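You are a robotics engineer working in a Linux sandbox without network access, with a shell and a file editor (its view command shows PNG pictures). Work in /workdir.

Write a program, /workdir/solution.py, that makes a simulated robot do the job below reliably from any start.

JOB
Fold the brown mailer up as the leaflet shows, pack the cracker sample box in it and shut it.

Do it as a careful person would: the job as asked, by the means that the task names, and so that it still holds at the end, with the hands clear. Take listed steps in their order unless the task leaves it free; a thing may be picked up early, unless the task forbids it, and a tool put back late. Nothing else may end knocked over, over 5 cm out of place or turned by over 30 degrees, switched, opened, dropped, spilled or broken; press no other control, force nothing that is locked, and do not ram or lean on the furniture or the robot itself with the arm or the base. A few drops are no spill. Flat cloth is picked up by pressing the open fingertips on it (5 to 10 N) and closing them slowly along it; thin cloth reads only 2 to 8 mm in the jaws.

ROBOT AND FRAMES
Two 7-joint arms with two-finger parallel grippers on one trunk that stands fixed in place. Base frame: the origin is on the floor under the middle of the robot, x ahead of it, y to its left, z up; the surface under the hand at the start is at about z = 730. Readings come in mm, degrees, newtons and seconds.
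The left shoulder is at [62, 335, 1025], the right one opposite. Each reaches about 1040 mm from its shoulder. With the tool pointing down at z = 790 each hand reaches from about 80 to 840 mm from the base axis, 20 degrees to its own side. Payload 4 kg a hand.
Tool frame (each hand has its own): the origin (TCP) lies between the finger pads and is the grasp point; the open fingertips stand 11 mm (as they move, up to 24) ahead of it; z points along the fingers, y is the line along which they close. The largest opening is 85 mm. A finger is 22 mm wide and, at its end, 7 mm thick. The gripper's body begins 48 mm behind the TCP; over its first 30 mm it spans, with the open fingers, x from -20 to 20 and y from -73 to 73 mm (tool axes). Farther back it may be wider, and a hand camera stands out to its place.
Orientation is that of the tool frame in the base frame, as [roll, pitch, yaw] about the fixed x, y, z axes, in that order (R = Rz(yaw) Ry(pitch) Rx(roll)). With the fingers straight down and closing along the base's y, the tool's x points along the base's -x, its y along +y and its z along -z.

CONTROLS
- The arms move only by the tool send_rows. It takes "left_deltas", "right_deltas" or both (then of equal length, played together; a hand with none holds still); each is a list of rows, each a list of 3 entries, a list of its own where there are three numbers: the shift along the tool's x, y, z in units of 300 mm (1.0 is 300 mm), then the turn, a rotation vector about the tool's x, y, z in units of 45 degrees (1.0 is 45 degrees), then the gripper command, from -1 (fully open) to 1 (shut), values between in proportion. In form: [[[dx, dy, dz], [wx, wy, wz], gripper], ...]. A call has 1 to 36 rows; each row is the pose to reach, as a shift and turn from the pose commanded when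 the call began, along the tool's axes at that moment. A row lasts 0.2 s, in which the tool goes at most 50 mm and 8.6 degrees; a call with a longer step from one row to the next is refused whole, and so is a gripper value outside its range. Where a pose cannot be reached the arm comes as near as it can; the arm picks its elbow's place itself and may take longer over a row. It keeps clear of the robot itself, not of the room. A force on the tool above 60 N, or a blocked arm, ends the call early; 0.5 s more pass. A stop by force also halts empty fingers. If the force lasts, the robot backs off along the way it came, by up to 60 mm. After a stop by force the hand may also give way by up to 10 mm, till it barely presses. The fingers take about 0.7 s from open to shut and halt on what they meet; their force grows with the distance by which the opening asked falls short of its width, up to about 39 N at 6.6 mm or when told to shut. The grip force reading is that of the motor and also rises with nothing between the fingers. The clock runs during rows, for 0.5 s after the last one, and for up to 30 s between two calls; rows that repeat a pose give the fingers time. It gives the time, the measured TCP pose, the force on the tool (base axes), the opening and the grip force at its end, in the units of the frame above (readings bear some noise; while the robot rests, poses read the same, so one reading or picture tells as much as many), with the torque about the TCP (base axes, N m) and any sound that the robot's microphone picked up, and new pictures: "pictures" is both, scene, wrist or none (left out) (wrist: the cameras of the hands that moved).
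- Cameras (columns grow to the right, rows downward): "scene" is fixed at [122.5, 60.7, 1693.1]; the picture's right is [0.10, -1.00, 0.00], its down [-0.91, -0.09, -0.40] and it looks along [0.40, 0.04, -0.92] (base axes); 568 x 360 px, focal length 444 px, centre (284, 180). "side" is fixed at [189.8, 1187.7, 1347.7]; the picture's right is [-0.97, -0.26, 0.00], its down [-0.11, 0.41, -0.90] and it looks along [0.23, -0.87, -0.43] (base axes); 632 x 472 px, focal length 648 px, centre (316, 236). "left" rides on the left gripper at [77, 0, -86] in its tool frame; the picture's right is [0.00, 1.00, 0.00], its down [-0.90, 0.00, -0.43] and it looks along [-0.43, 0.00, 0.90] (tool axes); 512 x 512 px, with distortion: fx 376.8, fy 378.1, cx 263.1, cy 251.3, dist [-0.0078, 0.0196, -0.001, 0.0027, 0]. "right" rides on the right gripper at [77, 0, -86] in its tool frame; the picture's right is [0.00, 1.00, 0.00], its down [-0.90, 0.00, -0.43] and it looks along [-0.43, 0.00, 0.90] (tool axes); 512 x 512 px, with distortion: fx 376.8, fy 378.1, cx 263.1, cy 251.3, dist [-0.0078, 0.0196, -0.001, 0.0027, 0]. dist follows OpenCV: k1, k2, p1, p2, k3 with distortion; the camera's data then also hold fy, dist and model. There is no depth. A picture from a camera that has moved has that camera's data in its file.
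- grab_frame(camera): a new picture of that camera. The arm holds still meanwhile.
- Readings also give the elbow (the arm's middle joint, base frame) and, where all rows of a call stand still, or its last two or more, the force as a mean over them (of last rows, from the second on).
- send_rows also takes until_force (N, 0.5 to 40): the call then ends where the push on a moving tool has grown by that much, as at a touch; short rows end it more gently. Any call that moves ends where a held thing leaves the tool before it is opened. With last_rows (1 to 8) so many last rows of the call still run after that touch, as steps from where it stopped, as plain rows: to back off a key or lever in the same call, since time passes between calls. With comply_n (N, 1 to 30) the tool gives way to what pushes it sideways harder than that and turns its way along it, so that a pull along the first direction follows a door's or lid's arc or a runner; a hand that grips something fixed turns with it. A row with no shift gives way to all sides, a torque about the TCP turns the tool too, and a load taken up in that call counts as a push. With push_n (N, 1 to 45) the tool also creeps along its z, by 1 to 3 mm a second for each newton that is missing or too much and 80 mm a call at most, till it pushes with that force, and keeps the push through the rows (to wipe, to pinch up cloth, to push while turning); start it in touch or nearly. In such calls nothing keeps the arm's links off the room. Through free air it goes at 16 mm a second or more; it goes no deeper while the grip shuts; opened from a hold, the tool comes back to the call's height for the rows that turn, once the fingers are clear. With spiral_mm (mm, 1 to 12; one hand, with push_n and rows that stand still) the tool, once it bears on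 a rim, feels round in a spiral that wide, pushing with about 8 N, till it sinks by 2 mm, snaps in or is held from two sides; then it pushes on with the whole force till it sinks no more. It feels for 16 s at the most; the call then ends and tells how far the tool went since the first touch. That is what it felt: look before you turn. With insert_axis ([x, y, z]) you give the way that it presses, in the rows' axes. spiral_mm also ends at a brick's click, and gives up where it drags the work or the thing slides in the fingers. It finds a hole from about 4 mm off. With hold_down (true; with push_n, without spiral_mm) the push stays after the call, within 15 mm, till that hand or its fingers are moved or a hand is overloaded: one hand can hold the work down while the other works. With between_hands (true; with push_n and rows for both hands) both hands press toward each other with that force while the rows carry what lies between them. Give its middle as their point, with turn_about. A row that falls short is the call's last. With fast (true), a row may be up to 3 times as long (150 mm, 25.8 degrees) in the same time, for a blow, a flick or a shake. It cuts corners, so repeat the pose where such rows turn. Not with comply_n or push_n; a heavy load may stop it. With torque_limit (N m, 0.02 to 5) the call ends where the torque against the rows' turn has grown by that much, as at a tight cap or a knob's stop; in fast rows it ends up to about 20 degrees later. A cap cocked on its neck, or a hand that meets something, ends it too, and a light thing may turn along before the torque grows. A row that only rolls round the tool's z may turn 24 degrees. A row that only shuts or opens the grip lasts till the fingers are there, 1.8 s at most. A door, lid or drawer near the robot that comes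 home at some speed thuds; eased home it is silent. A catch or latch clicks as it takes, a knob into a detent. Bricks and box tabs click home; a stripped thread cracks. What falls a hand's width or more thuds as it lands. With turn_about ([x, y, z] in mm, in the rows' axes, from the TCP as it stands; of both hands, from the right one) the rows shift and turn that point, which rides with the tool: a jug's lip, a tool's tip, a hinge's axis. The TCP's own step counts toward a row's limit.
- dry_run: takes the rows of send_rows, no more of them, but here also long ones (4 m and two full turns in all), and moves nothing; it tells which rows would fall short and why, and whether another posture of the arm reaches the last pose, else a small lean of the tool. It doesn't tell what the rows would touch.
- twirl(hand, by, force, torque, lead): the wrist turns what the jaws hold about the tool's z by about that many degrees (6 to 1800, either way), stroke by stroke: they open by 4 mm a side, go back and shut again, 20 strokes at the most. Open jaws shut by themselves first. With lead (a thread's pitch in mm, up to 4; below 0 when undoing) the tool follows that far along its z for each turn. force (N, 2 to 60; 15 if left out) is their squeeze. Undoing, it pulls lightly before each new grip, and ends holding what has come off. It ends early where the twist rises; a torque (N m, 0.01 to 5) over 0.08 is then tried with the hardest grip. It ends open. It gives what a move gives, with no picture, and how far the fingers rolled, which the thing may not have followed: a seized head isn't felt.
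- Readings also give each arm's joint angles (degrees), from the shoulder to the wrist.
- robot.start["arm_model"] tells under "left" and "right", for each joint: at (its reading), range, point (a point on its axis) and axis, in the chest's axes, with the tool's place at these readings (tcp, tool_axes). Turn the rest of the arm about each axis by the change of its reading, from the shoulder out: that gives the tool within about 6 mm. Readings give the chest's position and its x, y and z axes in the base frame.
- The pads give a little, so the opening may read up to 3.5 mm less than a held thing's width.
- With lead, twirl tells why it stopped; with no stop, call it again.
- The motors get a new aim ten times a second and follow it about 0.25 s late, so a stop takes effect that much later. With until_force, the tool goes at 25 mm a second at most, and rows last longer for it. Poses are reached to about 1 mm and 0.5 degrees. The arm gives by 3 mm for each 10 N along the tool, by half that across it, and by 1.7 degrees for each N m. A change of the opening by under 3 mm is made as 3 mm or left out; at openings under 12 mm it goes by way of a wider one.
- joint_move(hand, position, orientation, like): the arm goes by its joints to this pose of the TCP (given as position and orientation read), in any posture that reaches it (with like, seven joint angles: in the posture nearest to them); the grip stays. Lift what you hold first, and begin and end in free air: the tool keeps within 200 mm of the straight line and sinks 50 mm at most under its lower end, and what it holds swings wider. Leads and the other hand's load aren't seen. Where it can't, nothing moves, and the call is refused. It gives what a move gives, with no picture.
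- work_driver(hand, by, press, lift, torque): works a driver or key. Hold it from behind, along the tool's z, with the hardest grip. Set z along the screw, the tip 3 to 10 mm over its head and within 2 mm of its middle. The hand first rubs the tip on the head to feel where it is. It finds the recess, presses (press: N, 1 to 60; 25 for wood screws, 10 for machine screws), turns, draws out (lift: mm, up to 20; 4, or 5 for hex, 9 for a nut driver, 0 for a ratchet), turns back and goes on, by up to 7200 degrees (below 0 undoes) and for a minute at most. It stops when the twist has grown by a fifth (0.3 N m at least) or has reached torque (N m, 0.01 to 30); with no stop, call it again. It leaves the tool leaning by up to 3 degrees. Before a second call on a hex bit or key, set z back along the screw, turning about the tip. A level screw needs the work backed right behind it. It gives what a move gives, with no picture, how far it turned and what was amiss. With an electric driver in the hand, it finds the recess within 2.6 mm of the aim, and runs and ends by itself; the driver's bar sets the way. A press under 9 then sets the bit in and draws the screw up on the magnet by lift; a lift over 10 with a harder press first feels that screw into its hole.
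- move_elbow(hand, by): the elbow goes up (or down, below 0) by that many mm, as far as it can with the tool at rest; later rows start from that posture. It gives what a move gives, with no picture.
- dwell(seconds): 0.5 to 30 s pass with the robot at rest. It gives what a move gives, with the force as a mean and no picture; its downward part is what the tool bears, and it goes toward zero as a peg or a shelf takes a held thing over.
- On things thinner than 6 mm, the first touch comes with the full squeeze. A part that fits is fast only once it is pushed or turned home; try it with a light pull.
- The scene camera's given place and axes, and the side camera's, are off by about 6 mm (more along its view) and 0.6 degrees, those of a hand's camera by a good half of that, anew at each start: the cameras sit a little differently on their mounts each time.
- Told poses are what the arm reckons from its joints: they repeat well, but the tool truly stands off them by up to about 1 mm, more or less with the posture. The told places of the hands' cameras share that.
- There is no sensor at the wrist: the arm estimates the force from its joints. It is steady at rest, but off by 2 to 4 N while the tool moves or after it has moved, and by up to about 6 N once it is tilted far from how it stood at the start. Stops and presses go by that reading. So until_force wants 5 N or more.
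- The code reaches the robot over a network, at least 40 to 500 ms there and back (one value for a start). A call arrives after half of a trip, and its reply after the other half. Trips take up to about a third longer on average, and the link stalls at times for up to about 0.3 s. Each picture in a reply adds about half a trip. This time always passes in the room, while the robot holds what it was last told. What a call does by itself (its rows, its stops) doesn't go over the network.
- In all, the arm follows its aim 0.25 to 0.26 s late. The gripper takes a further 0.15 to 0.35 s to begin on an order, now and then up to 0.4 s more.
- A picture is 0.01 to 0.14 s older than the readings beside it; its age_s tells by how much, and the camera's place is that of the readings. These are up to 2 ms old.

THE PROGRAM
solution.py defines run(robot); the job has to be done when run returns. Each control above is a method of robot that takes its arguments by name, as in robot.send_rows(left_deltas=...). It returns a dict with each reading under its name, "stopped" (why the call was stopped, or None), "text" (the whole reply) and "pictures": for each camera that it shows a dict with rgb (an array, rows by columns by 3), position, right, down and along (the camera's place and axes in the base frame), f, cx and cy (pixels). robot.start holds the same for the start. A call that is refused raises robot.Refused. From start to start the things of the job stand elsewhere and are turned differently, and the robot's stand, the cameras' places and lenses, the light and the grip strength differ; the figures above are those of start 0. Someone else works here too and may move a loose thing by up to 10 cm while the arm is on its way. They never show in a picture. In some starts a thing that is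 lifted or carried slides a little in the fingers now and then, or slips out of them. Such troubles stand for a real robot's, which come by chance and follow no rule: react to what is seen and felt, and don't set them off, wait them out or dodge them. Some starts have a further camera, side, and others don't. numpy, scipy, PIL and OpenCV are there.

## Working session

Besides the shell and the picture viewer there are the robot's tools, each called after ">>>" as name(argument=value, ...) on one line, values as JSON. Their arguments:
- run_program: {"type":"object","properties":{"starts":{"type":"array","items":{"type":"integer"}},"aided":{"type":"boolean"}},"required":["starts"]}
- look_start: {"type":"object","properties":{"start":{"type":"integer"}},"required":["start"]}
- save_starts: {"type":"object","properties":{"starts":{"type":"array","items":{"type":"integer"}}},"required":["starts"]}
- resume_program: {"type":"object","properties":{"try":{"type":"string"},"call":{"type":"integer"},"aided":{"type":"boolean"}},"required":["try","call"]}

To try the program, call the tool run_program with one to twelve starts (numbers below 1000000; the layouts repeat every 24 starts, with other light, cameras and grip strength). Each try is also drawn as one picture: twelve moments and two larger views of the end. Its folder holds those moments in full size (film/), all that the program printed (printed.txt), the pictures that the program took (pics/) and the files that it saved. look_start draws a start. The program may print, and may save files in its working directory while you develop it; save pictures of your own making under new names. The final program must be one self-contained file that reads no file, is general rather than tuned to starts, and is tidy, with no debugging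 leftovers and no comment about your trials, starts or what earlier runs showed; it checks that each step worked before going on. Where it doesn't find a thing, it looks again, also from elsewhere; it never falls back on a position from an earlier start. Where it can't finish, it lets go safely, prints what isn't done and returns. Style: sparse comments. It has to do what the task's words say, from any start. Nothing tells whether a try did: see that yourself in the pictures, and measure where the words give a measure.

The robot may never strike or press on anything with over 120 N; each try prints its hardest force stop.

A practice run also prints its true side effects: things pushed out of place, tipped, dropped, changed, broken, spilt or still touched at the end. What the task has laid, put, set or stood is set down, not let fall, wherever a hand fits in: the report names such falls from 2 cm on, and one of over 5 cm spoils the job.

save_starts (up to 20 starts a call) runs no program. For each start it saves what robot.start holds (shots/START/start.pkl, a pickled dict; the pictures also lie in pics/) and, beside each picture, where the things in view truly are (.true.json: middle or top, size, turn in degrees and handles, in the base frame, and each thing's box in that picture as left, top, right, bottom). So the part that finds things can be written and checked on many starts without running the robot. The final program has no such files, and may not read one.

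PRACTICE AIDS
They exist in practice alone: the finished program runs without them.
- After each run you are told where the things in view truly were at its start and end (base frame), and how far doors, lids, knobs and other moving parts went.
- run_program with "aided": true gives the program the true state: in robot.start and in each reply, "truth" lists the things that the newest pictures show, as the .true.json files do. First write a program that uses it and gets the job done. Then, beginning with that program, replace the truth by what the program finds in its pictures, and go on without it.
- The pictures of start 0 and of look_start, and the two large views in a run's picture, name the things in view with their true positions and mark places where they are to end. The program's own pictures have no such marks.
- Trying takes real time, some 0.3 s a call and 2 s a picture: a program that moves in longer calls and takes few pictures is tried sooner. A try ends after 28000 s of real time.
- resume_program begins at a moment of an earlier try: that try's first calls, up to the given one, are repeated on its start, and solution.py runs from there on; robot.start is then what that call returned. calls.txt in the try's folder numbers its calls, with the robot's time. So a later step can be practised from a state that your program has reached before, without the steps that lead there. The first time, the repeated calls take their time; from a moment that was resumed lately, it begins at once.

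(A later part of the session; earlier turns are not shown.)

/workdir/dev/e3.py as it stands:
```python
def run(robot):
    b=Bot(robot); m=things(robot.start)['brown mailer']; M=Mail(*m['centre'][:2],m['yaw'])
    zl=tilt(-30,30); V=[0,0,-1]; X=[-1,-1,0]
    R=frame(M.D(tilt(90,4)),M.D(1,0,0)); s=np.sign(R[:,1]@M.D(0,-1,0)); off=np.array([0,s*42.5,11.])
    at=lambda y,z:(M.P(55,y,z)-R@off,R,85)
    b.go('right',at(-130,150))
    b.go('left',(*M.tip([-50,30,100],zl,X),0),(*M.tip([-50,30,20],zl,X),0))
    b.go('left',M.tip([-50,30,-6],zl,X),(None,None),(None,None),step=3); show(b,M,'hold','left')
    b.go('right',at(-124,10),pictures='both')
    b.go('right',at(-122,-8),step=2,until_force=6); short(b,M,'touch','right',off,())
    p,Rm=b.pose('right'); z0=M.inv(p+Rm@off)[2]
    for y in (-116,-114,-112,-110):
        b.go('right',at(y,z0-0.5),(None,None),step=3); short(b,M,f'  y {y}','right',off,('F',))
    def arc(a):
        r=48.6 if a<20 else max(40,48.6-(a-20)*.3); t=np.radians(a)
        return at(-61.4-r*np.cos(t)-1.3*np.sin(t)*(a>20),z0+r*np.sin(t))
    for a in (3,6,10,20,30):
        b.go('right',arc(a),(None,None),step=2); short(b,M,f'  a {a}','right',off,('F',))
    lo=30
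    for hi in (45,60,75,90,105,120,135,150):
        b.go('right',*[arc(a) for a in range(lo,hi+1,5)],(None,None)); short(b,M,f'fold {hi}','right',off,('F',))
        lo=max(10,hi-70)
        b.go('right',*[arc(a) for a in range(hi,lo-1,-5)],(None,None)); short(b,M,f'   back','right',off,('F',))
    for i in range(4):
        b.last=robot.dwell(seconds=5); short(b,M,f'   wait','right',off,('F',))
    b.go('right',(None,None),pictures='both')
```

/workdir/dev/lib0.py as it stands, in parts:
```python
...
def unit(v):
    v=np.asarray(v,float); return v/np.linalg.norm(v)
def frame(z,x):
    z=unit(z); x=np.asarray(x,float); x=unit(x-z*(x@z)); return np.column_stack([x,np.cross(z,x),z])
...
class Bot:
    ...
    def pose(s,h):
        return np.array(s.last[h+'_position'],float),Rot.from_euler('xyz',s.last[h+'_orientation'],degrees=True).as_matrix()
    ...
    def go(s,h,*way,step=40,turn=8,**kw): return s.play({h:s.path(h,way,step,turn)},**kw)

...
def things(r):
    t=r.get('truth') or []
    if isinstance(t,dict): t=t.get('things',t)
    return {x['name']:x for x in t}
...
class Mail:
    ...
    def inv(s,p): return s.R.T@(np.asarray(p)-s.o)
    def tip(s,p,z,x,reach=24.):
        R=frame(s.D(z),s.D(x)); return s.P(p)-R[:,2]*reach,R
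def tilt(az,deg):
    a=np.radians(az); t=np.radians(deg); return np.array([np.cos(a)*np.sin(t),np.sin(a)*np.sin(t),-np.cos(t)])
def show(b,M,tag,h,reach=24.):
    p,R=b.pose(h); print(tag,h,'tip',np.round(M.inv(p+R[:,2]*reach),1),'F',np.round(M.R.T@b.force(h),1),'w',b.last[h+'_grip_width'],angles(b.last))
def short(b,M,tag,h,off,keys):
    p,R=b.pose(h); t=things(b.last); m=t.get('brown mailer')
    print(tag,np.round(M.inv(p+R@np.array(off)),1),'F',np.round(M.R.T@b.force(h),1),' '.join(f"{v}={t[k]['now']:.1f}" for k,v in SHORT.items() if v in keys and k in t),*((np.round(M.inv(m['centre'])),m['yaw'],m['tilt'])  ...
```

>>> run_program(starts=[2])

```text
start 2: the program ran to its end; ended at 47 s after 29 calls; force stops 0; side effects: none; picture: runs/008_start2/film.png
truly, at the start (base frame, mm): brown mailer middle [551.0, 104.0, 731.0], turned -44.0 degrees; cracker sample box middle [546.0, -108.0, 744.0], turned -24.0 degrees; brown mailer inside top [553.0, 106.0, 733.0], turned -44.0 degrees; brown mailer left lid wing middle [597.0, 304.0, 731.0], turned to 0.0 degrees (shut 90.0, open 0.0); brown mailer left back ear middle [524.0, 251.0, 731.0], turned to 0.0 degrees (shut 90.0, open 0.0); brown mailer lid middle [672.0, 229.0, 731.0], turned to -0.0 degrees (shut 90.0, open 0.0); brown mailer left outer wall middle [461.0, 191.0, 731.0], turned to 0.0 degrees (shut 90.0, open 0.0); brown mailer left wall top middle [440.0, 212.0, 731.0], turned to 0.0 degrees (shut 90.0, open 0.0); brown mailer back wall middle [612.0, 167.0, 731.0], turned to -0.0 degrees (shut 90.0, open 0.0); brown mailer left inner wall middle [419.0, 232.0, 731.0], turned to 0.0 degrees (shut 90.0, open 0.0); brown mailer tuck flap middle [730.0, 288.0, 731.0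], turned to -0.0 degrees (shut 90.0, open 0.0); brown mailer right front ear middle [578.0, -44.0, 731.0], turned to -0.0 degrees (shut 90.0, open 0.0); brown mailer left front ear middle [403.0, 127.0, 731.0], turned to -0.0 degrees (shut 90.0, open 0.0); brown mailer right lid wing middle [750.0, 156.0, 731.0], turned to 0.0 degrees (shut 90.0, open 0.0); brown mailer front wall middle [489.0, 41.0, 731.0], turned to 0.0 degrees (shut 90.0, open 0.0); brown mailer right inner wall middle [683.0, -25.0, 731.0], turned to 0.0 degrees (shut 90.0, open 0.0)
truly, at the end (base frame, mm): brown mailer middle [551.0, 104.0, 731.0], turned -44.0 degrees; cracker sample box middle [546.0, -108.0, 744.0], turned -24.0 degrees; brown mailer inside top [553.0, 106.0, 733.0], turned -44.0 degrees; brown mailer right front ear middle [578.0, -44.0, 731.0], turned to -0.0 degrees (shut 90.0, open 0.0); brown mailer front wall middle [489.0, 41.0, 731.0], turned to 0.0 degrees (shut 90.0, open 0.0); brown mailer right outer wall middle [640.0, 16.0, 731.0], turned to 0.0 degrees (shut 90.0, open 0.0); brown mailer right wall top middle [662.0, -4.0, 731.0], turned to 0.0 degrees (shut 90.0, open 0.0); brown mailer right inner wall middle [683.0, -25.0, 731.0], turned to 0.0 degrees (shut 90.0, open 0.0); brown mailer back wall middle [612.0, 167.0, 731.0], turned to -0.0 degrees (shut 90.0, open 0.0); brown mailer right back ear middle [699.0, 81.0, 731.0], turned to 0.0 degrees (shut 90.0, open 0.0); brown mailer left front ear middle [403.0, 127.0, 731.0], turned to -0.0 degrees (shut 90.0, open 0.0); brown mailer left outer wall middle [461.0, 191.0, 731.0], turned to 0.0 degrees (shut 90.0, open 0.0); brown mailer left wall top middle [440.0, 212.0, 731.0], turned to 0.0 degrees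 (shut 90.0, open 0.0); brown mailer left back ear middle [524.0, 251.0, 731.0], turned to 0.0 degrees (shut 90.0, open 0.0); brown mailer lid middle [672.0, 229.0, 731.0], turned to -0.0 degrees (shut 90.0, open 0.0); brown mailer right lid wing middle [750.0, 156.0, 731.0], turned to 0.0 degrees (shut 90.0, open 0.0)
truly, parts that move: brown mailer left lid wing turns from 90 (shut) to 0 (open) degrees: 0 at the start, 0 to 0 on the way, 0 at the end; brown mailer left back ear turns from 90 (shut) to 0 (open) degrees: 0 at the start, 0 to 0 on the way, 0 at the end; brown mailer lid turns from 90 (shut) to 0 (open) degrees: -0 at the start, -0 to -0 on the way, -0 at the end; brown mailer left outer wall turns from 90 (shut) to 0 (open) degrees: 0 at the start, 0 to 0 on the way, 0 at the end; brown mailer left wall top turns from 90 (shut) to 0 (open) degrees: 0 at the start, 0 to 0 on the way, 0 at the end; brown mailer back wall turns from 90 (shut) to 0 (open) degrees: -0 at the start, -0 to -0 on the way, -0 at the end; brown mailer left inner wall turns from 90 (shut) to 0 (open) degrees: 0 at the start, 0 to 0 on the way, 0 at the end; brown mailer tuck flap turns from 90 (shut) to 0 (open) degrees: -0 at the start, -0 to -0 on the way, -0 at the end
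9] F [-0.4 -0.5 -2.2] 
   >> left hand out of reach, approached as far as the arm can: row 1 (row 1: joint 6, 7 at its end (1 is at the shoulder); short by 17.0 mm and 5.0 degrees)
   >> right hand out of reach, approached as far as the arm can: row 1 (row 1: joint 6, 7 at its end (1 is at the shoulder); short by 17.0 mm and 5.0 degrees)
   >> stops so far: 2
   >> stops so far: 2
   >> left hand out of reach, approached as far as the arm can: row 7 (row 7: joint 7 at its end (1 is at the shoulder); short by 11.0 mm and 0.0 degrees)
   >> right hand out of reach, approached as far as the arm can: row 7 (row 7: joint 7 at its end (1 is at the shoulder); short by 11.0 mm and 0.0 degrees)
   >> stops so far: 2
back t10 [-39.4  13.4   7.3] F [ 0.6 -0.2 -0.8] 
back t10 [38.7 13.9  7.8] F [ 1.5  0.2 -2.8] 
   >> left hand out of reach, approached as far as the arm can: row 1 (row 1: joint 7 at its end (1 is at the shoulder); short by 35.0 mm and 5.0 degrees)
   >> right hand out of reach, approached as far as the arm can: row 1 (row 1: joint 7 at its end (1 is at the shoulder); short by 36.0 mm and 5.0 degrees)
   >> stops so far: 2
   >> stops so far: 2
   >> left hand out of reach, approached as far as the arm can: row 7 (row 7: joint 7 at its end (1 is at the shoulder); short by 6.0 mm and 0.0 degrees)
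   >> right hand out of reach, approached as far as the arm can: row 7 (row 7: joint 7 at its end (1 is at the shoulder); short by 6.0 mm and 0.0 degrees)
   >> stops so far: 2
back t20 [-9.5 35.3  2.7] F [-35.3   0.3  -2.7] 
back t20 [12.1 34.9  3.7] F [37.2  0.7 -0.9] 
   >> left hand out of reach, approached as far as the arm can: row 1 (row 1: joint 7 at its end (1 is at the shoulder); short by 24.0 mm and 4.0 degrees)
   >> right hand out of reach, approached as far as the arm can: row 1 (row 1: joint 7 at its end (1 is at the shoulder); short by 34.0 mm and 4.0 degrees)
   >> stops so far: 2
   >> stops so far: 2
   >> stops so far: 3
STOPPED stopped in row 5 (right hand): the arm was blocked (hand on the other arm); the commanded 
back t30 [-15.4  35.7 -14.1] F [ 0.5  1.5 -1.4] 
back t30 [  6.7  35.5 -12.8] F [ 1.4  1.8 -2.1] 
   >> left hand out of reach, approached as far as the arm can: row 1 (row 1: joint 7 at its end (1 is at the shoulder); short by 22.0 mm and 4.0 degrees)
   >> right hand out of reach, approached as far as the arm can: row 1 (row 1: joint 7 at its end (1 is at the shoulder); short by 34.0 mm and 4.0 degrees)
   >> stops so far: 3
```

```bash
cd /workdir; cat $(ls -d runs/*/ | tail -1)printed.txt | head -c 3500
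```

```text
{'stopped': None, 'text': 'every row is in reach', 'every row is in reach': '', 'pictures': {}}
   >> stops so far: 1
STOPPED stopped in row 11 (left hand): the arm was blocked (hand on the other arm); the commanded 
vert [-61.5   1.   -0.4] F [ 2.2 -0.9 -0.6] 
vert [61.1  0.9 -1. ] F [-0.3  0.5 -0.3] 
time: 4.9
left_position: [521.1, 61.5, 873.6]
left_orientation: [179.9, -0.2, -179.6]
left_contact_force: [-0.9, -2.2, -0.6]
left_moment: [0.38, -0.18, -0.29]
left_grip_width: 0.0
left_gripper_force: 28.5
left_joint angles: [4.2, 49.6, -49.8, 81.2, 39.0, 67.4, 120.5]
left_elbow: [376.9, 314.1, 1301.0]
right_position: [520.8, -61.1, 873.0]
right_orientation: [-180.0, 0.2, 179.7]
right_contact_force: [0.5, 0.3, -0.3]
right_moment: [-0.04, -0.03, -0.2]
right_grip_width: 0.0
right_gripper_force: 25.8
right_joint angles: [7.5, 46.7, -42.1, 81.8, 33.0, 64.1, 124.6]
right_elbow: [361.0, -297.0, 1317.0]
left joints allow a turn about the tool's z of: [70.0, -360.0]
right joints allow a turn about the tool's z of: [360.0, -70.0]
chest position: [-0.0, -0.0, 1024.9]
chest axes: [[1.0, 0.0, 0.0], [0.0, 1.0, 0.0], [0.0, 0.0, 1.0]]
stops so far: 1
stopped in row 11 (left hand): the arm was blocked (hand on the other arm); the commanded pose is now the measured one
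   >> stops so far: 1
   >> stops so far: 1
   >> stops so far: 2
STOPPED stopped in row 11 (left hand): the arm was blocked (hand on the other arm); the commanded 
vert open [-74.1   2.7  -3.4] F [-2.2 -1.1  0.4] 
vert open [74.6  3.5 -2.7] F [ 2.9  0.8 -1. ] 
   >> stops so far: 2
   >> stops so far: 2
   >> stops so far: 2
t15 [-32.2   6.9  -2.1] F [-37.2  -0.2  -1. ] 
t15 [32.4  6.2 -2.3] F [38.4  0.5 -2.9] 
   >> stops so far: 2
   >> stops so far: 2
   >> stops so far: 2
t30 [-10.    0.4   0.5] F [-38.5   1.8  -1.4] 
t30 [10.3  0.6  0. ] F [37.9  0.4 -3.4] 
   >> stops so far: 2
   >> left hand out of reach, approached as far as the arm can: row 11 (row 11: joint 6, 7 at its end (1 is at the shoulder); short by 3.0 mm and 9.0 degrees)
   >> right hand out of reach, approached as far as the arm can: row 11 (row 11: joint 6, 7 at its end (1 is at the shoulder); short by 2.0 mm and 9.0 degrees)
   >> stops so far: 2
   >> left hand out of reach, approached as far as the arm can: row 5 (row 5: joint 6, 7 at its end (1 is at the shoulder); short by 10.0 mm and 0.0 degrees)
   >> right hand out of reach, approached as far as the arm can: row 5 (row 5: joint 6, 7 at its end (1 is at the shoulder); short by 10.0 mm and 0.0 degrees)
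   >> stops so far: 2
back vert [-93.5  -0.1   8.7] F [ 1.4  0.2 -1.3] 
back vert [93.  -0.1  8.9] F [-0.4 -0.5 -2.2] 
   >> left hand out of reach, approached as far as the arm can: row 1 (row 1: joint 6, 7 at its end (1 is at the shoulder); short by 17.0 mm and 5.0 degrees)
   >> right hand out of reach, approached as far as the arm can: row 1 (row 1: joint 6, 7 at its end (1 is at the shoulder); short by 17.0 mm and 5.0 degrees)
   >> stops so far: 2
   >> stops so far: 2
   >> left hand out of reach, approached as far as the arm can: row 7 (row 7: joint 7 at its end (1 is at the shoulder); short by 11.0 mm and 0.0 degrees)
   >> right hand out of reach, approached as far as the arm can: row 7 (row 7: joint 7 at its end (1 is at the shoulder); short by 11.0 mm and 0.0 degrees)
   >> stops so far: 2
back t10 [-39.4  13.4   7.3] F [ 0.6 -0.2 -0.8] 
back t10 [38.7 13.9  7.8] F [ 1.5  0.2 -2.8] 
   >> left hand out of reach, approached as far as the arm can: row 1 (r
```

```bash
cd /workdir; cat >> dev/lib0.py <<'EOF'

def spin(a,t):
    K=np.array([[0,-a[2],a[1]],[a[2],0,-a[0]],[-a[1],a[0],0]]); return np.eye(3)+np.sin(t)*K+(1-np.cos(t))*K@K
class Arm:
    def __init__(s,start,h):
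        m=start['arm_model'][h]; C=np.array(start['chest axes']).T; c=np.array(start['chest position'])
        s.at=np.array(m['at']); s.rng=np.array(m['range']); s.pt=np.array(m['point'])@C.T+c
        s.ax=np.array([unit(C@a) for a in m['axis']]); s.tcp=C@m['tcp']+c
        s.R=Rot.from_euler('xyz',start[h+'_orientation'],degrees=True).as_matrix() if np.abs(s.at-start[h+'_joint angles']).max()<.5 else C@np.array(m['tool_axes']).T
    def fk(s,q):
        R=np.eye(3); t=np.zeros(3); P=[]; A=[]
        for i in range(7):
            P.append(R@s.pt[i]+t); A.append(R@s.ax[i])
            Q=spin(s.ax[i],np.radians(q[i]-s.at[i])); t=R@(s.pt[i]-Q@s.pt[i])+t; R=R@Q
        return R@s.tcp+t,R@s.R,np.array(P),np.array(A)
    def ik(s,q,p,R,n=8):
        q=np.array(q,float)
        for _ in range(n):
            p0,R0,P,A=s.fk(q); e=np.r_[(p-p0)/300,Rot.from_matrix(R@R0.T).as_rotvec()]
            if e@e<1e-6: break
            J=np.vstack([np.cross(A,p0-P).T/300,A.T]); q+=np.degrees(J.T@np.linalg.solve(J@J.T+1e-3*np.eye(6),e))
        return q
def fly(b,h,p,R,g=None,top=None,**kw):
    if not hasattr(b,'arm'): b.arm={k:Arm(b.r.start,k) for k in b.cmd}
    p0,R0=b.cmd[h]; z0,z1=R0[:,2],R[:,2]; ax=np.cross(z0,z1); an=np.arctan2(np.linalg.norm(ax),z0@z1); ax=unit(ax) if an>1e-6 else np.array([1.,0,0])
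    D=(spin(ax,an)@R0).T@R; roll=np.arctan2(D[1,0],D[0,0]); best=None
    for r in (roll,roll-2*np.pi*np.sign(roll)):
        n=int(max(np.linalg.norm(p-p0)/45,np.degrees(np.hypot(r,an))/8))+1
        way=[(p0+(p-p0)*i/n,spin(ax,an*i/n)@R0@spin([0,0,1],r*i/n),g) for i in range(1,n+1)]
        q=b.last[h+'_joint angles']
        for w in way: q=b.arm[h].ik(q,w[0],w[1])
        if best is None or abs(q[6])<abs(best[0][6]): best=(q,way)
    r=b.go(h,*best[1],step=49,turn=8.5,**kw); print('fly',h,np.round(best[0]),r[h+'_joint angles']); return r
EOF
sed -i "s/    b.go('right',at(-130,150))/    fly(b,'right',*at(-130,150))/; s/    b.go('left',(\*M.tip(\[-50,30,100\],zl,X),0),/    fly(b,'left',*M.tip([-50,30,100],zl,X),0); b.go('left',/; s/X=\[-1,-1,0\]/X=[0,1,0]/" dev/e3.py; cat dev/lib0.py dev/e3.py > solution.py
```

```text
(no output)
```

>>> run_program(starts=[5], aided=true)

```text
start 5: the program ran to its end; ended at 108 s after 36 calls; force stops 0; side effects: mailer is still touched; picture: runs/009_start5/film.png
truly, at the start (base frame, mm): brown mailer middle [601.0, -102.0, 731.0], turned -83.0 degrees; cracker sample box middle [317.0, -142.0, 744.0], turned -154.0 degrees; brown mailer inside top [605.0, -101.0, 733.0], turned -83.0 degrees; mailer leaflet middle [692.0, -435.0, 863.0], turned -154.0 degrees; brown mailer right inner wall middle [622.0, -285.0, 731.0], turned to 0.0 degrees (shut 90.0, open 0.0); brown mailer right wall top middle [618.0, -256.0, 731.0], turned to 0.0 degrees (shut 90.0, open 0.0); brown mailer right front ear middle [528.0, -233.0, 731.0], turned to -0.0 degrees (shut 90.0, open 0.0); brown mailer right outer wall middle [615.0, -226.0, 731.0], turned to 0.0 degrees (shut 90.0, open 0.0); brown mailer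 left front ear middle [501.0, 10.0, 731.0], turned to -0.0 degrees (shut 90.0, open 0.0); brown mailer right back ear middle [701.0, -213.0, 731.0], turned to 0.0 degrees (shut 90.0, open 0.0); brown mailer left inner wall middle [580.0, 81.0, 731.0], turned to 0.0 degrees (shut 90.0, open 0.0); brown mailer left wall top middle [583.0, 52.0, 731.0], turned to 0.0 degrees (shut 90.0, open 0.0); brown mailer front wall middle [514.0, -112.0, 731.0], turned to 0.0 degrees (shut 90.0, open 0.0); brown mailer left outer wall middle [587.0, 22.0, 731.0], turned to 0.0 degrees (shut 90.0, open 0.0); brown mailer right lid wing middle [788.0, -187.0, 731.0], turned to 0.0 degrees (shut 90.0, open 0.0); brown mailer back wall middle [688.0, -92.0, 731.0], turned to -0.0 degrees (shut 90.0, open 0.0)
truly, at the end (base frame, mm): brown mailer middle [604.0, -103.0, 731.0], turned -82.0 degrees; cracker sample box middle [317.0, -142.0, 744.0], turned -154.0 degrees; brown mailer inside top [608.0, -102.0, 733.0], turned -82.0 degrees; brown mailer left outer wall middle [588.0, 21.0, 732.0], turned to 0.0 degrees (shut 90.0, open 0.0); brown mailer left back ear middle [674.0, 29.0, 732.0], turned to 0.0 degrees (shut 90.0, open 0.0); brown mailer back wall middle [692.0, -91.0, 731.0], turned to 0.0 degrees (shut 90.0, open 0.0); brown mailer front wall middle [517.0, -114.0, 732.0], turned to 0.8 degrees (shut 90.0, open 0.0); brown mailer right outer wall middle [621.0, -227.0, 731.0], turned to -0.0 degrees (shut 90.0, open 0.0); brown mailer right front ear middle [534.0, -235.0, 732.0], turned to -0.0 degrees (shut 90.0, open 0.0); brown mailer left wall top middle [584.0, 51.0, 732.0], turned to -0.0 degrees (shut 90.0, open 0.0); brown mailer right wall top middle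 [625.0, -256.0, 731.0], turned to -0.0 degrees (shut 90.0, open 0.0); brown mailer left inner wall middle [580.0, 80.0, 732.0], turned to -0.0 degrees (shut 90.0, open 0.0); brown mailer left front ear middle [502.0, 7.0, 732.0], turned to 0.0 degrees (shut 90.0, open 0.0); brown mailer right inner wall middle [629.0, -286.0, 731.0], turned to 0.0 degrees (shut 90.0, open 0.0); brown mailer right back ear middle [706.0, -213.0, 732.0], turned to 0.0 degrees (shut 90.0, open 0.0); brown mailer left lid wing middle [765.0, 26.0, 732.0], turned to 0.0 degrees (shut 90.0, open 0.0)
truly, parts that move: brown mailer right inner wall turns from 90 (shut) to 0 (open) degrees: 0 at the start, 0 to 0 on the way, 0 at the end; brown mailer right wall top turns from 90 (shut) to 0 (open) degrees: 0 at the start, 0 to 0 on the way, -0 at the end; brown mailer right front ear turns from 90 (shut) to 0 (open) degrees: -0 at the start, -0 to -0 on the way, -0 at the end; brown mailer right outer wall turns from 90 (shut) to 0 (open) degrees: 0 at the start, 0 to 0 on the way, -0 at the end; brown mailer left front ear turns from 90 (shut) to 0 (open) degrees: -0 at the start, -0 to -0 on the way, 0 at the end; brown mailer right back ear turns from 90 (shut) to 0 (open) degrees: 0 at the start, 0 to 0 on the way, 0 at the end; brown mailer left inner wall turns from 90 (shut) to 0 (open) degrees: 0 at the start, 0 to 0 on the way, -0 at the end; brown mailer left wall top turns from 90 (shut) to 0 (open) degrees: 0 at the start, 0 to 0 on the way, -0 at the end
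2.4, 14.3, 47.1, -43.4, 78.9, -9.2]
hold left tip [-49.1  31.1   4.7] F [-3.2 -3.  16. ] w 0.0 F=0 B=0 L=0 lfe=0 rfe=0 lbe=0 rbe=0 lo=0 ro=0 lt=-0 rt=-0 li=-0 lw=0 | [602.0, -103.0, 731.0] -84.0 tilt 0
STOPPED stopped in row 9 (right hand): the force on the tool changed by as much as was asked; the 
touch [  55.5 -123.3   -0.5] F [ 0.3 -1.   2.5]  [1. 1. 1.] -84.0 0
  y -116 [  55.  -115.9   -0.5] F [-3.  -2.   1.4] F=0.0 [1. 1. 1.] -84.0 0
  y -114 [  54.8 -114.4   -0.5] F [-1.7 -2.5  1.6] F=-0.0 [1. 1. 2.] -84.0 0
  y -112 [  55.  -113.5   -0.4] F [-2.4 -4.1  1.7] F=-0.0 [1. 2. 2.] -83.0 0
  y -110 [  55.5 -111.7   -0.4] F [-1.2 -4.6  0.3] F=-0.0 [1. 3. 1.] -83.0 0
  a 3 [  55.8 -110.5    0.5] F [-0.2 -4.1 -2.2] F=0.6 [1. 4. 2.] -83.0 0
  a 6 [  54.4 -108.9    4.5] F [-2.2 -1.4 -1.1] F=0.8 [1. 4. 1.] -83.0 0
  a 10 [  54.4 -109.1    8.3] F [-1.2 -0.7 -1.1] F=0.8 [1. 4. 1.] -83.0 0
  a 20 [  54.5 -106.5   15.7] F [ 0.2 -0.7  0.6] F=0.8 [1. 4. 1.] -83.0 0
  a 30 [  55.1 -101.5   22.1] F [ 0.9 -0.9 -0.1] F=0.8 [1. 4. 1.] -83.0 0
fold 45 [ 55.4 -90.9  28.3] F [ 0.1 -0.4 -0.1] F=0.8 [1. 4. 1.] -83.0 0
   back [  55.1 -109.8    7.8] F [ 1.4 -1.8  0.9] F=0.8 [1. 4. 1.] -83.0 0
fold 60 [ 54.7 -82.6  33.7] F [ 0.  -1.6 -0.2] F=0.8 [1. 4. 1.] -83.0 0
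   back [  55.  -109.1    7.7] F [-0.1 -2.1  0.6] F=0.8 [1. 4. 1.] -83.0 0
fold 75 [ 55.5 -72.7  37.7] F [-0.  -0.4  0.7] F=0.8 [1. 4. 1.] -83.0 0
   back [  55.  -108.9    7.7] F [ 0.3 -3.2 -0.1] F=0.8 [1. 4. 1.] -83.0 0
fold 90 [ 54.9 -62.7  39.1] F [ 1.  -0.1 -0.4] F=0.8 [1. 4. 1.] -83.0 0
   back [  54.9 -107.3   16.1] F [ 0.5 -0.4 -0.7] F=0.8 [1. 4. 1.] -83.0 0
fold 105 [ 54.9 -51.8  37.6] F [ 0.6 -0.3  0.9] F=0.8 [1. 4. 1.] -83.0 0
   back [ 54.6 -98.   24.8] F [-1.1 -1.5  1. ] F=0.8 [1. 4. 1.] -83.0 0
fold 120 [ 54.6 -43.   33.5] F [ 0.9 -1.2 -1. ] F=0.8 [1. 4. 1.] -83.0 0
   back [ 55.  -87.7  30.2] F [-0.4 -2.1  1.5] F=0.8 [1. 3. 1.] -83.0 0
fold 135 [ 55.1 -33.9  27.7] F [ 0.3 -2.  -1.1] F=0.8 [1. 3. 1.] -83.0 0
   back [ 54.5 -78.8  36.4] F [ 0.1 -1.7  0.3] F=0.8 [1. 3. 1.] -82.0 0
fold 150 [ 55.3 -27.2  19.5] F [ 0.6 -0.9  0.7] F=0.8 [1. 3. 1.] -82.0 0
   back [ 54.3 -69.2  38.8] F [ 1.4 -1.7 -0.3] F=0.8 [1. 3. 1.] -82.0 0
   wait [ 54.4 -69.2  38.6] F [ 1.6 -1.6 -0.3] F=0.8 [1. 3. 1.] -82.0 0
   wait [ 54.4 -69.2  38.6] F [ 1.5 -1.9 -0.3] F=0.8 [1. 3. 1.] -82.0 0
   wait [ 54.4 -69.2  38.6] F [ 1.5 -1.8 -0.3] F=0.8 [1. 3. 1.] -82.0 0
   wait [ 54.4 -69.2  38.6] F [ 1.7 -1.7 -0.1] F=0.8 [1. 3. 1.] -82.0 0
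```

```bash
cd /workdir; cat $(ls -d runs/*/ | tail -1)printed.txt | head -14
```

```text
fly right [ 45.  34.  39.  97. -25.  54. -80.] [45.3, 34.0, 39.0, 96.8, -25.2, 54.1, -80.3]
fly left [ 25.  62.  15.  48. -44.  79.  -9.] [24.5, 62.4, 14.3, 47.1, -43.4, 78.9, -9.2]
hold left tip [-49.1  31.1   4.7] F [-3.2 -3.  16. ] w 0.0 F=0 B=0 L=0 lfe=0 rfe=0 lbe=0 rbe=0 lo=0 ro=0 lt=-0 rt=-0 li=-0 lw=0 | [602.0, -103.0, 731.0] -84.0 tilt 0
STOPPED stopped in row 9 (right hand): the force on the tool changed by as much as was asked; the 
touch [  55.5 -123.3   -0.5] F [ 0.3 -1.   2.5]  [1. 1. 1.] -84.0 0
  y -116 [  55.  -115.9   -0.5] F [-3.  -2.   1.4] F=0.0 [1. 1. 1.] -84.0 0
  y -114 [  54.8 -114.4   -0.5] F [-1.7 -2.5  1.6] F=-0.0 [1. 1. 2.] -84.0 0
  y -112 [  55.  -113.5   -0.4] F [-2.4 -4.1  1.7] F=-0.0 [1. 2. 2.] -83.0 0
  y -110 [  55.5 -111.7   -0.4] F [-1.2 -4.6  0.3] F=-0.0 [1. 3. 1.] -83.0 0
  a 3 [  55.8 -110.5    0.5] F [-0.2 -4.1 -2.2] F=0.6 [1. 4. 2.] -83.0 0
  a 6 [  54.4 -108.9    4.5] F [-2.2 -1.4 -1.1] F=0.8 [1. 4. 1.] -83.0 0
  a 10 [  54.4 -109.1    8.3] F [-1.2 -0.7 -1.1] F=0.8 [1. 4. 1.] -83.0 0
  a 20 [  54.5 -106.5   15.7] F [ 0.2 -0.7  0.6] F=0.8 [1. 4. 1.] -83.0 0
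  a 30 [  55.1 -101.5   22.1] F [ 0.9 -0.9 -0.1] F=0.8 [1. 4. 1.] -83.0 0
```

```bash
cd /workdir; cat > dev/e3.py <<'EOF'
def run(robot):
    b=Bot(robot); m=things(robot.start)['brown mailer']; M=Mail(*m['centre'][:2],m['yaw'])
    zl=tilt(-90,15); V=[0,0,-1]; X=[0,1,0]
    R=frame(M.D(tilt(90,6)),M.D(1,0,0)); s=np.sign(R[:,1]@M.D(0,-1,0)); off=np.array([0,s*25,20.])
    at=lambda y,z:(M.P(30,y,z)-R@off,R,50)
    fly(b,'right',*at(-130,100))
    fly(b,'left',*M.tip([10,50,100],zl,X,11),85); b.go('left',M.tip([10,50,15],zl,X,11))
    b.go('left',M.tip([10,50,-8],zl,X,11),(None,None),step=5); show(b,M,'hold','left',11)
    b.go('right',at(-122,6),pictures='wrist')
    b.go('right',at(-122,-8),step=2,until_force=6); short(b,M,'touch','right',off,())
    p,Rm=b.pose('right'); z0=M.inv(p+Rm@off)[2]
    for y in (-114,-110,-108):
        b.go('right',at(y,z0-0.5),step=3); short(b,M,f'  y {y}','right',off,('F',))
    def arc(a):
        r=46.6 if a<20 else max(40,46.6-(a-20)*.3); t=np.radians(a)
        return at(-61.4-r*np.cos(t)-1.3*np.sin(t)*(a>20),z0+r*np.sin(t))
    for a in (5,10,20,30):
        b.go('right',arc(a),step=4); short(b,M,f'  a {a}','right',off,('F',))
    if things(b.last)['brown mailer front wall']['now']<10: return
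    lo=30
    for hi in (45,70,90,110,130):
        b.go('right',*[arc(a) for a in np.linspace(lo,hi,6)]); short(b,M,f'fold {hi}','right',off,('F',))
        lo=max(10,hi-80)
        b.go('right',*[arc(a) for a in np.linspace(hi,lo,5)],at(-125,30)); short(b,M,f'   back','right',off,('F',))
        b.go('right',at(-125,2),arc(lo))
    for i in range(2):
        b.last=robot.dwell(seconds=4); short(b,M,f'   wait','right',off,('F',))
EOF
cat dev/lib0.py dev/e3.py > solution.py
```

```text
(no output)
```

>>> run_program(starts=[5], aided=true)

```text
start 5: the program ran to its end; ended at 16 s after 13 calls; force stops 0; side effects: none; picture: runs/010_start5/film.png
truly, at the start (base frame, mm): brown mailer middle [601.0, -102.0, 731.0], turned -83.0 degrees; cracker sample box middle [317.0, -142.0, 744.0], turned -154.0 degrees; brown mailer inside top [605.0, -101.0, 733.0], turned -83.0 degrees; mailer leaflet middle [692.0, -435.0, 863.0], turned -154.0 degrees; brown mailer right inner wall middle [622.0, -285.0, 731.0], turned to 0.0 degrees (shut 90.0, open 0.0); brown mailer right wall top middle [618.0, -256.0, 731.0], turned to 0.0 degrees (shut 90.0, open 0.0); brown mailer right front ear middle [528.0, -233.0, 731.0], turned to -0.0 degrees (shut 90.0, open 0.0); brown mailer right outer wall middle [615.0, -226.0, 731.0], turned to 0.0 degrees (shut 90.0, open 0.0); brown mailer left front ear middle [501.0, 10.0, 731.0], turned to -0.0 degrees (shut 90.0, open 0.0); brown mailer right back ear middle [701.0, -213.0, 731.0], turned to 0.0 degrees (shut 90.0, open 0.0); brown mailer left inner wall middle [580.0, 81.0, 731.0], turned to 0.0 degrees (shut 90.0, open 0.0); brown mailer left wall top middle [583.0, 52.0, 731.0], turned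 to 0.0 degrees (shut 90.0, open 0.0); brown mailer front wall middle [514.0, -112.0, 731.0], turned to 0.0 degrees (shut 90.0, open 0.0); brown mailer left outer wall middle [587.0, 22.0, 731.0], turned to 0.0 degrees (shut 90.0, open 0.0); brown mailer right lid wing middle [788.0, -187.0, 731.0], turned to 0.0 degrees (shut 90.0, open 0.0); brown mailer back wall middle [688.0, -92.0, 731.0], turned to -0.0 degrees (shut 90.0, open 0.0)
truly, at the end (base frame, mm): brown mailer middle [601.0, -102.0, 731.0], turned -83.0 degrees; cracker sample box middle [317.0, -142.0, 744.0], turned -154.0 degrees; brown mailer inside top [605.0, -101.0, 733.0], turned -83.0 degrees; brown mailer front wall middle [514.0, -112.0, 731.0], turned to 0.0 degrees (shut 90.0, open 0.0); brown mailer right front ear middle [528.0, -233.0, 731.0], turned to -0.0 degrees (shut 90.0, open 0.0); brown mailer right outer wall middle [615.0, -226.0, 731.0], turned to 0.0 degrees (shut 90.0, open 0.0); brown mailer left front ear middle [501.0, 10.0, 731.0], turned to -0.0 degrees (shut 90.0, open 0.0); brown mailer right wall top middle [618.0, -256.0, 731.0], turned to 0.0 degrees (shut 90.0, open 0.0); brown mailer right inner wall middle [622.0, -285.0, 731.0], turned to 0.0 degrees (shut 90.0, open 0.0); brown mailer left outer wall middle [587.0, 22.0, 731.0], turned to 0.0 degrees (shut 90.0, open 0.0); brown mailer back wall middle [688.0, -92.0, 731.0], turned to -0.0 degrees (shut 90.0, open 0.0); brown mailer right back ear middle [701.0, -213.0, 731.0], turned to 0.0 degrees (shut 90.0, open 0.0); brown mailer left wall top middle [583.0, 52.0, 731.0], turned to 0.0 degrees (shut 90.0, open 0.0); brown mailer left inner wall middle [580.0, 81.0, 731.0], turned to 0.0 degrees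 (shut 90.0, open 0.0); brown mailer left back ear middle [673.0, 29.0, 731.0], turned to 0.0 degrees (shut 90.0, open 0.0); brown mailer lid middle [774.0, -82.0, 731.0], turned to -0.0 degrees (shut 90.0, open 0.0)
truly, parts that move: brown mailer right inner wall turns from 90 (shut) to 0 (open) degrees: 0 at the start, 0 to 0 on the way, 0 at the end; brown mailer right wall top turns from 90 (shut) to 0 (open) degrees: 0 at the start, 0 to 0 on the way, 0 at the end; brown mailer right front ear turns from 90 (shut) to 0 (open) degrees: -0 at the start, -0 to -0 on the way, -0 at the end; brown mailer right outer wall turns from 90 (shut) to 0 (open) degrees: 0 at the start, 0 to 0 on the way, 0 at the end; brown mailer left front ear turns from 90 (shut) to 0 (open) degrees: -0 at the start, -0 to -0 on the way, -0 at the end; brown mailer right back ear turns from 90 (shut) to 0 (open) degrees: 0 at the start, 0 to 0 on the way, 0 at the end; brown mailer left inner wall turns from 90 (shut) to 0 (open) degrees: 0 at the start, 0 to 0 on the way, 0 at the end; brown mailer left wall top turns from 90 (shut) to 0 (open) degrees: 0 at the start, 0 to 0 on the way, 0 at the end
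9, 35.2, 35.8, 103.9, -27.3, 43.7, -81.9]
   >> left hand out of reach, approached as far as the arm can: row 11 (row 11: the arm would meet the other arm; short by 18.0 mm and 9.0 degrees)
fly left [ 36.  78.  39.  11. -45. 110. -34.] [38.0, 40.0, 3.1, 65.4, -6.1, 79.1, 68.8]
   >> left hand out of reach, approached as far as the arm can: row 1 (row 1: the arm would meet the other arm; short by 28.0 mm and 0.0 degrees)
   >> left hand out of reach, approached as far as the arm can: row 1 (row 1: the arm would meet the other arm; short by 5.0 mm and 0.0 degrees)
hold left tip [ -99.5 -101.8  214.4] F [ 0.8  0.4 -0.7] w 85.1 F=0 B=-0 L=-0 lfe=-0 rfe=-0 lbe=0 rbe=0 lo=0 ro=0 lt=0 rt=0 li=0 ri=0 | [601.0, -102.0, 731.0] -83.0 tilt 0
   >> right hand out of reach, approached as far as the arm can: row 1 (row 1: the arm would meet the other arm; short by 10.0 mm and 0.0 degrees)
   >> right hand out of reach, approached as far as the arm can: row 5 (row 5: the arm would meet the other arm; short by 5.0 mm and 0.0 degrees)
touch [  30.  -128.8   73.7] F [ 0.5 -0.2  1.9]  [0. 0. 1.] -83.0 0
   >> right hand out of reach, approached as far as the arm can: row 3 (row 3: the arm would meet the other arm; short by 6.0 mm and 0.0 degrees)
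  y -114 [  30.2 -128.6   76.7] F [-1.1  0.   0.3] F=0.0 [0. 0. 1.] -83.0 0
   >> right hand out of reach, approached as far as the arm can: row 2 (row 2: the arm would meet the other arm; short by 4.0 mm and 0.0 degrees)
  y -110 [  30.2 -128.7   76.6] F [-1.  -0.1  0.3] F=0.0 [0. 0. 1.] -83.0 0
  y -108 [  30.2 -128.6   76.6] F [-1.  -0.2  0.5] F=0.0 [0. 0. 1.] -83.0 0
   >> right hand out of reach, approached as far as the arm can: row 2 (row 2: the arm would meet the other arm; short by 4.0 mm and 0.0 degrees)
  a 5 [  30.1 -128.3   77.7] F [-0.7 -0.7  0.1] F=0.0 [0. 0. 1.] -83.0 0
   >> right hand out of reach, approached as far as the arm can: row 2 (row 2: the arm would meet the other arm; short by 4.0 mm and 0.0 degrees)
  a 10 [  30.2 -128.5   77.5] F [-0.6 -0.7  0.4] F=0.0 [0. 0. 1.] -83.0 0
   >> right hand out of reach, approached as far as the arm can: row 2 (row 2: the arm would meet the other arm; short by 5.0 mm and 0.0 degrees)
  a 20 [  30.2 -128.4   77.5] F [-0.6 -0.6  0.3] F=0.0 [0. 0. 1.] -83.0 0
   >> right hand out of reach, approached as far as the arm can: row 1 (row 1: the arm would meet the other arm; short by 4.0 mm and 0.0 degrees)
  a 30 [  30.1 -128.4   77.5] F [-0.4 -0.6  0.4] F=0.0 [0. 0. 1.] -83.0 0
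```

```bash
cd /workdir; python3 - <<'EOF'
s=open('dev/e3.py').read()
s=s.replace("zl=tilt(-90,15)","zl=tilt(-20,30)").replace("""    fly(b,'left',*M.tip([10,50,100],zl,X,11),85); b.go('left',M.tip([10,50,15],zl,X,11))
    b.go('left',M.tip([10,50,-8],zl,X,11),(None,None),step=5); show(b,M,'hold','left',11)""","""    fly(b,'left',*M.tip([15,10,40],zl,X),0)
    b.go('left',M.tip([15,10,10],zl,X),M.tip([15,10,-9],zl,X),step=6); show(b,M,'hold','left')""")
open('dev/e3.py','w').write(s)
EOF
cat dev/lib0.py dev/e3.py > solution.py
```

```text
(no output)
```

>>> run_program(starts=[5], aided=true)

```text
start 5: the program ran to its end; ended at 21 s after 12 calls; force stops 0; side effects: mailer is still touched; picture: runs/011_start5/film.png
truly, at the start (base frame, mm): brown mailer middle [601.0, -102.0, 731.0], turned -83.0 degrees; cracker sample box middle [317.0, -142.0, 744.0], turned -154.0 degrees; brown mailer inside top [605.0, -101.0, 733.0], turned -83.0 degrees; mailer leaflet middle [692.0, -435.0, 863.0], turned -154.0 degrees; brown mailer right inner wall middle [622.0, -285.0, 731.0], turned to 0.0 degrees (shut 90.0, open 0.0); brown mailer right wall top middle [618.0, -256.0, 731.0], turned to 0.0 degrees (shut 90.0, open 0.0); brown mailer right front ear middle [528.0, -233.0, 731.0], turned to -0.0 degrees (shut 90.0, open 0.0); brown mailer right outer wall middle [615.0, -226.0, 731.0], turned to 0.0 degrees (shut 90.0, open 0.0); brown mailer left front ear middle [501.0, 10.0, 731.0], turned to -0.0 degrees (shut 90.0, open 0.0); brown mailer right back ear middle [701.0, -213.0, 731.0], turned to 0.0 degrees (shut 90.0, open 0.0); brown mailer left inner wall middle [580.0, 81.0, 731.0], turned to 0.0 degrees (shut 90.0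, open 0.0); brown mailer left wall top middle [583.0, 52.0, 731.0], turned to 0.0 degrees (shut 90.0, open 0.0); brown mailer front wall middle [514.0, -112.0, 731.0], turned to 0.0 degrees (shut 90.0, open 0.0); brown mailer left outer wall middle [587.0, 22.0, 731.0], turned to 0.0 degrees (shut 90.0, open 0.0); brown mailer right lid wing middle [788.0, -187.0, 731.0], turned to 0.0 degrees (shut 90.0, open 0.0); brown mailer back wall middle [688.0, -92.0, 731.0], turned to -0.0 degrees (shut 90.0, open 0.0)
truly, at the end (base frame, mm): brown mailer middle [607.0, -102.0, 731.0], turned -83.0 degrees; cracker sample box middle [317.0, -142.0, 744.0], turned -154.0 degrees; brown mailer inside top [611.0, -101.0, 733.0], turned -83.0 degrees; brown mailer front wall middle [520.0, -113.0, 732.0], turned to 0.9 degrees (shut 90.0, open 0.0); brown mailer back wall middle [694.0, -91.0, 732.0], turned to 0.0 degrees (shut 90.0, open 0.0); brown mailer right front ear middle [536.0, -234.0, 732.0], turned to -0.0 degrees (shut 90.0, open 0.0); brown mailer right outer wall middle [622.0, -226.0, 732.0], turned to 0.0 degrees (shut 90.0, open 0.0); brown mailer left outer wall middle [591.0, 22.0, 732.0], turned to 0.0 degrees (shut 90.0, open 0.0); brown mailer right back ear middle [708.0, -212.0, 732.0], turned to 0.0 degrees (shut 90.0, open 0.0); brown mailer left back ear middle [678.0, 30.0, 732.0], turned to 0.0 degrees (shut 90.0, open 0.0); brown mailer right wall top middle [626.0, -256.0, 732.0], turned to -0.0 degrees (shut 90.0, open 0.0); brown mailer left front ear middle [506.0, 9.0, 732.0], turned to -0.0 degrees (shut 90.0, open 0.0); brown mailer left wall top middle [588.0, 52.0, 732.0], turned to -0.0 degrees (shut 90.0, open 0.0); brown mailer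 lid middle [780.0, -80.0, 732.0], turned to 0.1 degrees (shut 90.0, open 0.0); brown mailer right inner wall middle [629.0, -285.0, 732.0], turned to -0.0 degrees (shut 90.0, open 0.0); brown mailer left inner wall middle [584.0, 81.0, 732.0], turned to -0.0 degrees (shut 90.0, open 0.0)
truly, parts that move: brown mailer right inner wall turns from 90 (shut) to 0 (open) degrees: 0 at the start, 0 to 0 on the way, -0 at the end; brown mailer right wall top turns from 90 (shut) to 0 (open) degrees: 0 at the start, 0 to 0 on the way, -0 at the end; brown mailer right front ear turns from 90 (shut) to 0 (open) degrees: -0 at the start, -0 to -0 on the way, -0 at the end; brown mailer right outer wall turns from 90 (shut) to 0 (open) degrees: 0 at the start, 0 to 0 on the way, 0 at the end; brown mailer left front ear turns from 90 (shut) to 0 (open) degrees: -0 at the start, -0 to -0 on the way, -0 at the end; brown mailer right back ear turns from 90 (shut) to 0 (open) degrees: 0 at the start, 0 to 0 on the way, 0 at the end; brown mailer left inner wall turns from 90 (shut) to 0 (open) degrees: 0 at the start, 0 to 0 on the way, -0 at the end; brown mailer left wall top turns from 90 (shut) to 0 (open) degrees: 0 at the start, 0 to 0 on the way, -0 at the end
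fly right [ 49.  35.  37. 104. -29.  44. -81.] [47.9, 35.2, 35.8, 103.9, -27.3, 43.7, -81.9]
fly left [ 31.  64.  13.  55. -48.  64.  -7.] [30.5, 64.5, 13.0, 54.1, -46.8, 64.1, -7.8]
hold left tip [15.9 11.1  4. ] F [-4.9 -5.4 18.4] w 0.0 F=0 B=0 L=-0 lfe=0 rfe=0 lbe=0 rbe=0 lo=0 ro=0 lt=-0 rt=-0 li=-0 ri=-0 | [602.0, -103.0, 731.0] -83.0 tilt 0
STOPPED stopped in row 6 (right hand): the force on the tool changed by as much as was asked; the 
touch [  29.6 -121.9    0.8] F [ 0.4 -1.   0.2]  [1. 1. 1.] -83.0 0
  y -114 [  30.1 -114.7    0.7] F [-1.4 -2.7  2.9] F=0.0 [1. 1. 1.] -83.0 0
  y -110 [  30.3 -112.1    0.7] F [-0.4 -4.6  3.8] F=-0.0 [0. 2. 1.] -83.0 0
  y -108 [  30.5 -110.4    0.6] F [-0.7 -3.9  2.3] F=-0.0 [0. 4. 1.] -83.0 0
  a 5 [  30.9 -108.7    3.5] F [ 0.2 -3.6 -1.7] F=2.0 [1. 5. 2.] -83.0 0
  a 10 [  30.2 -108.1    8.3] F [ 0.5 -3.2 -1.5] F=3.3 [1. 6. 3.] -83.0 1
  a 20 [  30.4 -105.2   16.6] F [-1.8 -0.2 -0.1] F=0.9 [1. 6. 1.] -83.0 0
  a 30 [ 30.2 -99.4  22.7] F [-1.6 -0.4  1.3] F=0.9 [1. 6. 1.] -83.0 0
```

```bash
cd /workdir; cat > dev/e5.py <<'EOF'
def crease(b,M,robot):
    zr=tilt(190,25); X=[0,1,0]
    fly(b,'right',*M.tip([0,-20,40],zr,X),0)
    b.go('right',M.tip([0,-20,10],zr,X),M.tip([0,-20,-9],zr,X),step=6); show(b,M,'hold','right')
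    R=frame(M.D(tilt(60,50)),M.D(0,0,1)); off=np.array([0,0,24.])
    at=lambda y,z:(M.P(-80,y,z)-R@off,R,0)
    fly(b,'left',*at(-150,60))
    b.go('left',at(-140,-30),at(-102,-35),pictures='wrist'); short(b,M,'under','left',off,('F',))
    def arc(a):
        r=35; t=np.radians(a); d=max(9,30-a*.6)
        return at(-61.4-r*np.cos(t)-d*np.sin(t),r*np.sin(t)-d*np.cos(t))
    for hi in (20,45,70,90,110,130):
        lo=max(0,hi-80)
        b.go('left',*[arc(a) for a in np.linspace(lo,hi,6)]); short(b,M,f'fold {hi}','left',off,('F','lfe'))
        b.go('left',*[arc(a) for a in np.linspace(hi,lo,4)]); short(b,M,f'   back','left',off,('F','lfe'))
    for i in range(2):
        b.last=robot.dwell(seconds=4); short(b,M,f'   wait','right',off,('F',))
def quick(b,M,robot):
    zl=tilt(-20,30); X=[0,1,0]
    R=frame(M.D(tilt(90,6)),M.D(1,0,0)); s=np.sign(R[:,1]@M.D(0,-1,0)); off=np.array([0,s*25,20.])
    at=lambda y,z:(M.P(30,y,z)-R@off,R,50)
    fly(b,'right',*at(-130,50))
    fly(b,'left',*M.tip([15,10,40],zl,X),0)
    b.go('left',M.tip([15,10,10],zl,X),M.tip([15,10,-20],zl,X),step=8); show(b,M,'hold','left')
    b.go('right',at(-122,6),at(-120,0),pictures='wrist')
    def arc(a):
        r=45; t=np.radians(a)
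        return at(-61.4-r*np.cos(t),r*np.sin(t))
    b.go('right',at(-113,0),arc(0),arc(15),arc(30),arc(45),arc(60)); short(b,M,'quick','right',off,('F',)); show(b,M,'hold','left')
def run(robot):
    b=Bot(robot); m=things(robot.start)['brown mailer']; M=Mail(*m['centre'][:2],m['yaw'])
    (crease if m['yaw']==-68 else quick)(b,M,robot)
EOF
cat dev/lib0.py dev/e5.py > solution.py
```

```text
(no output)
```

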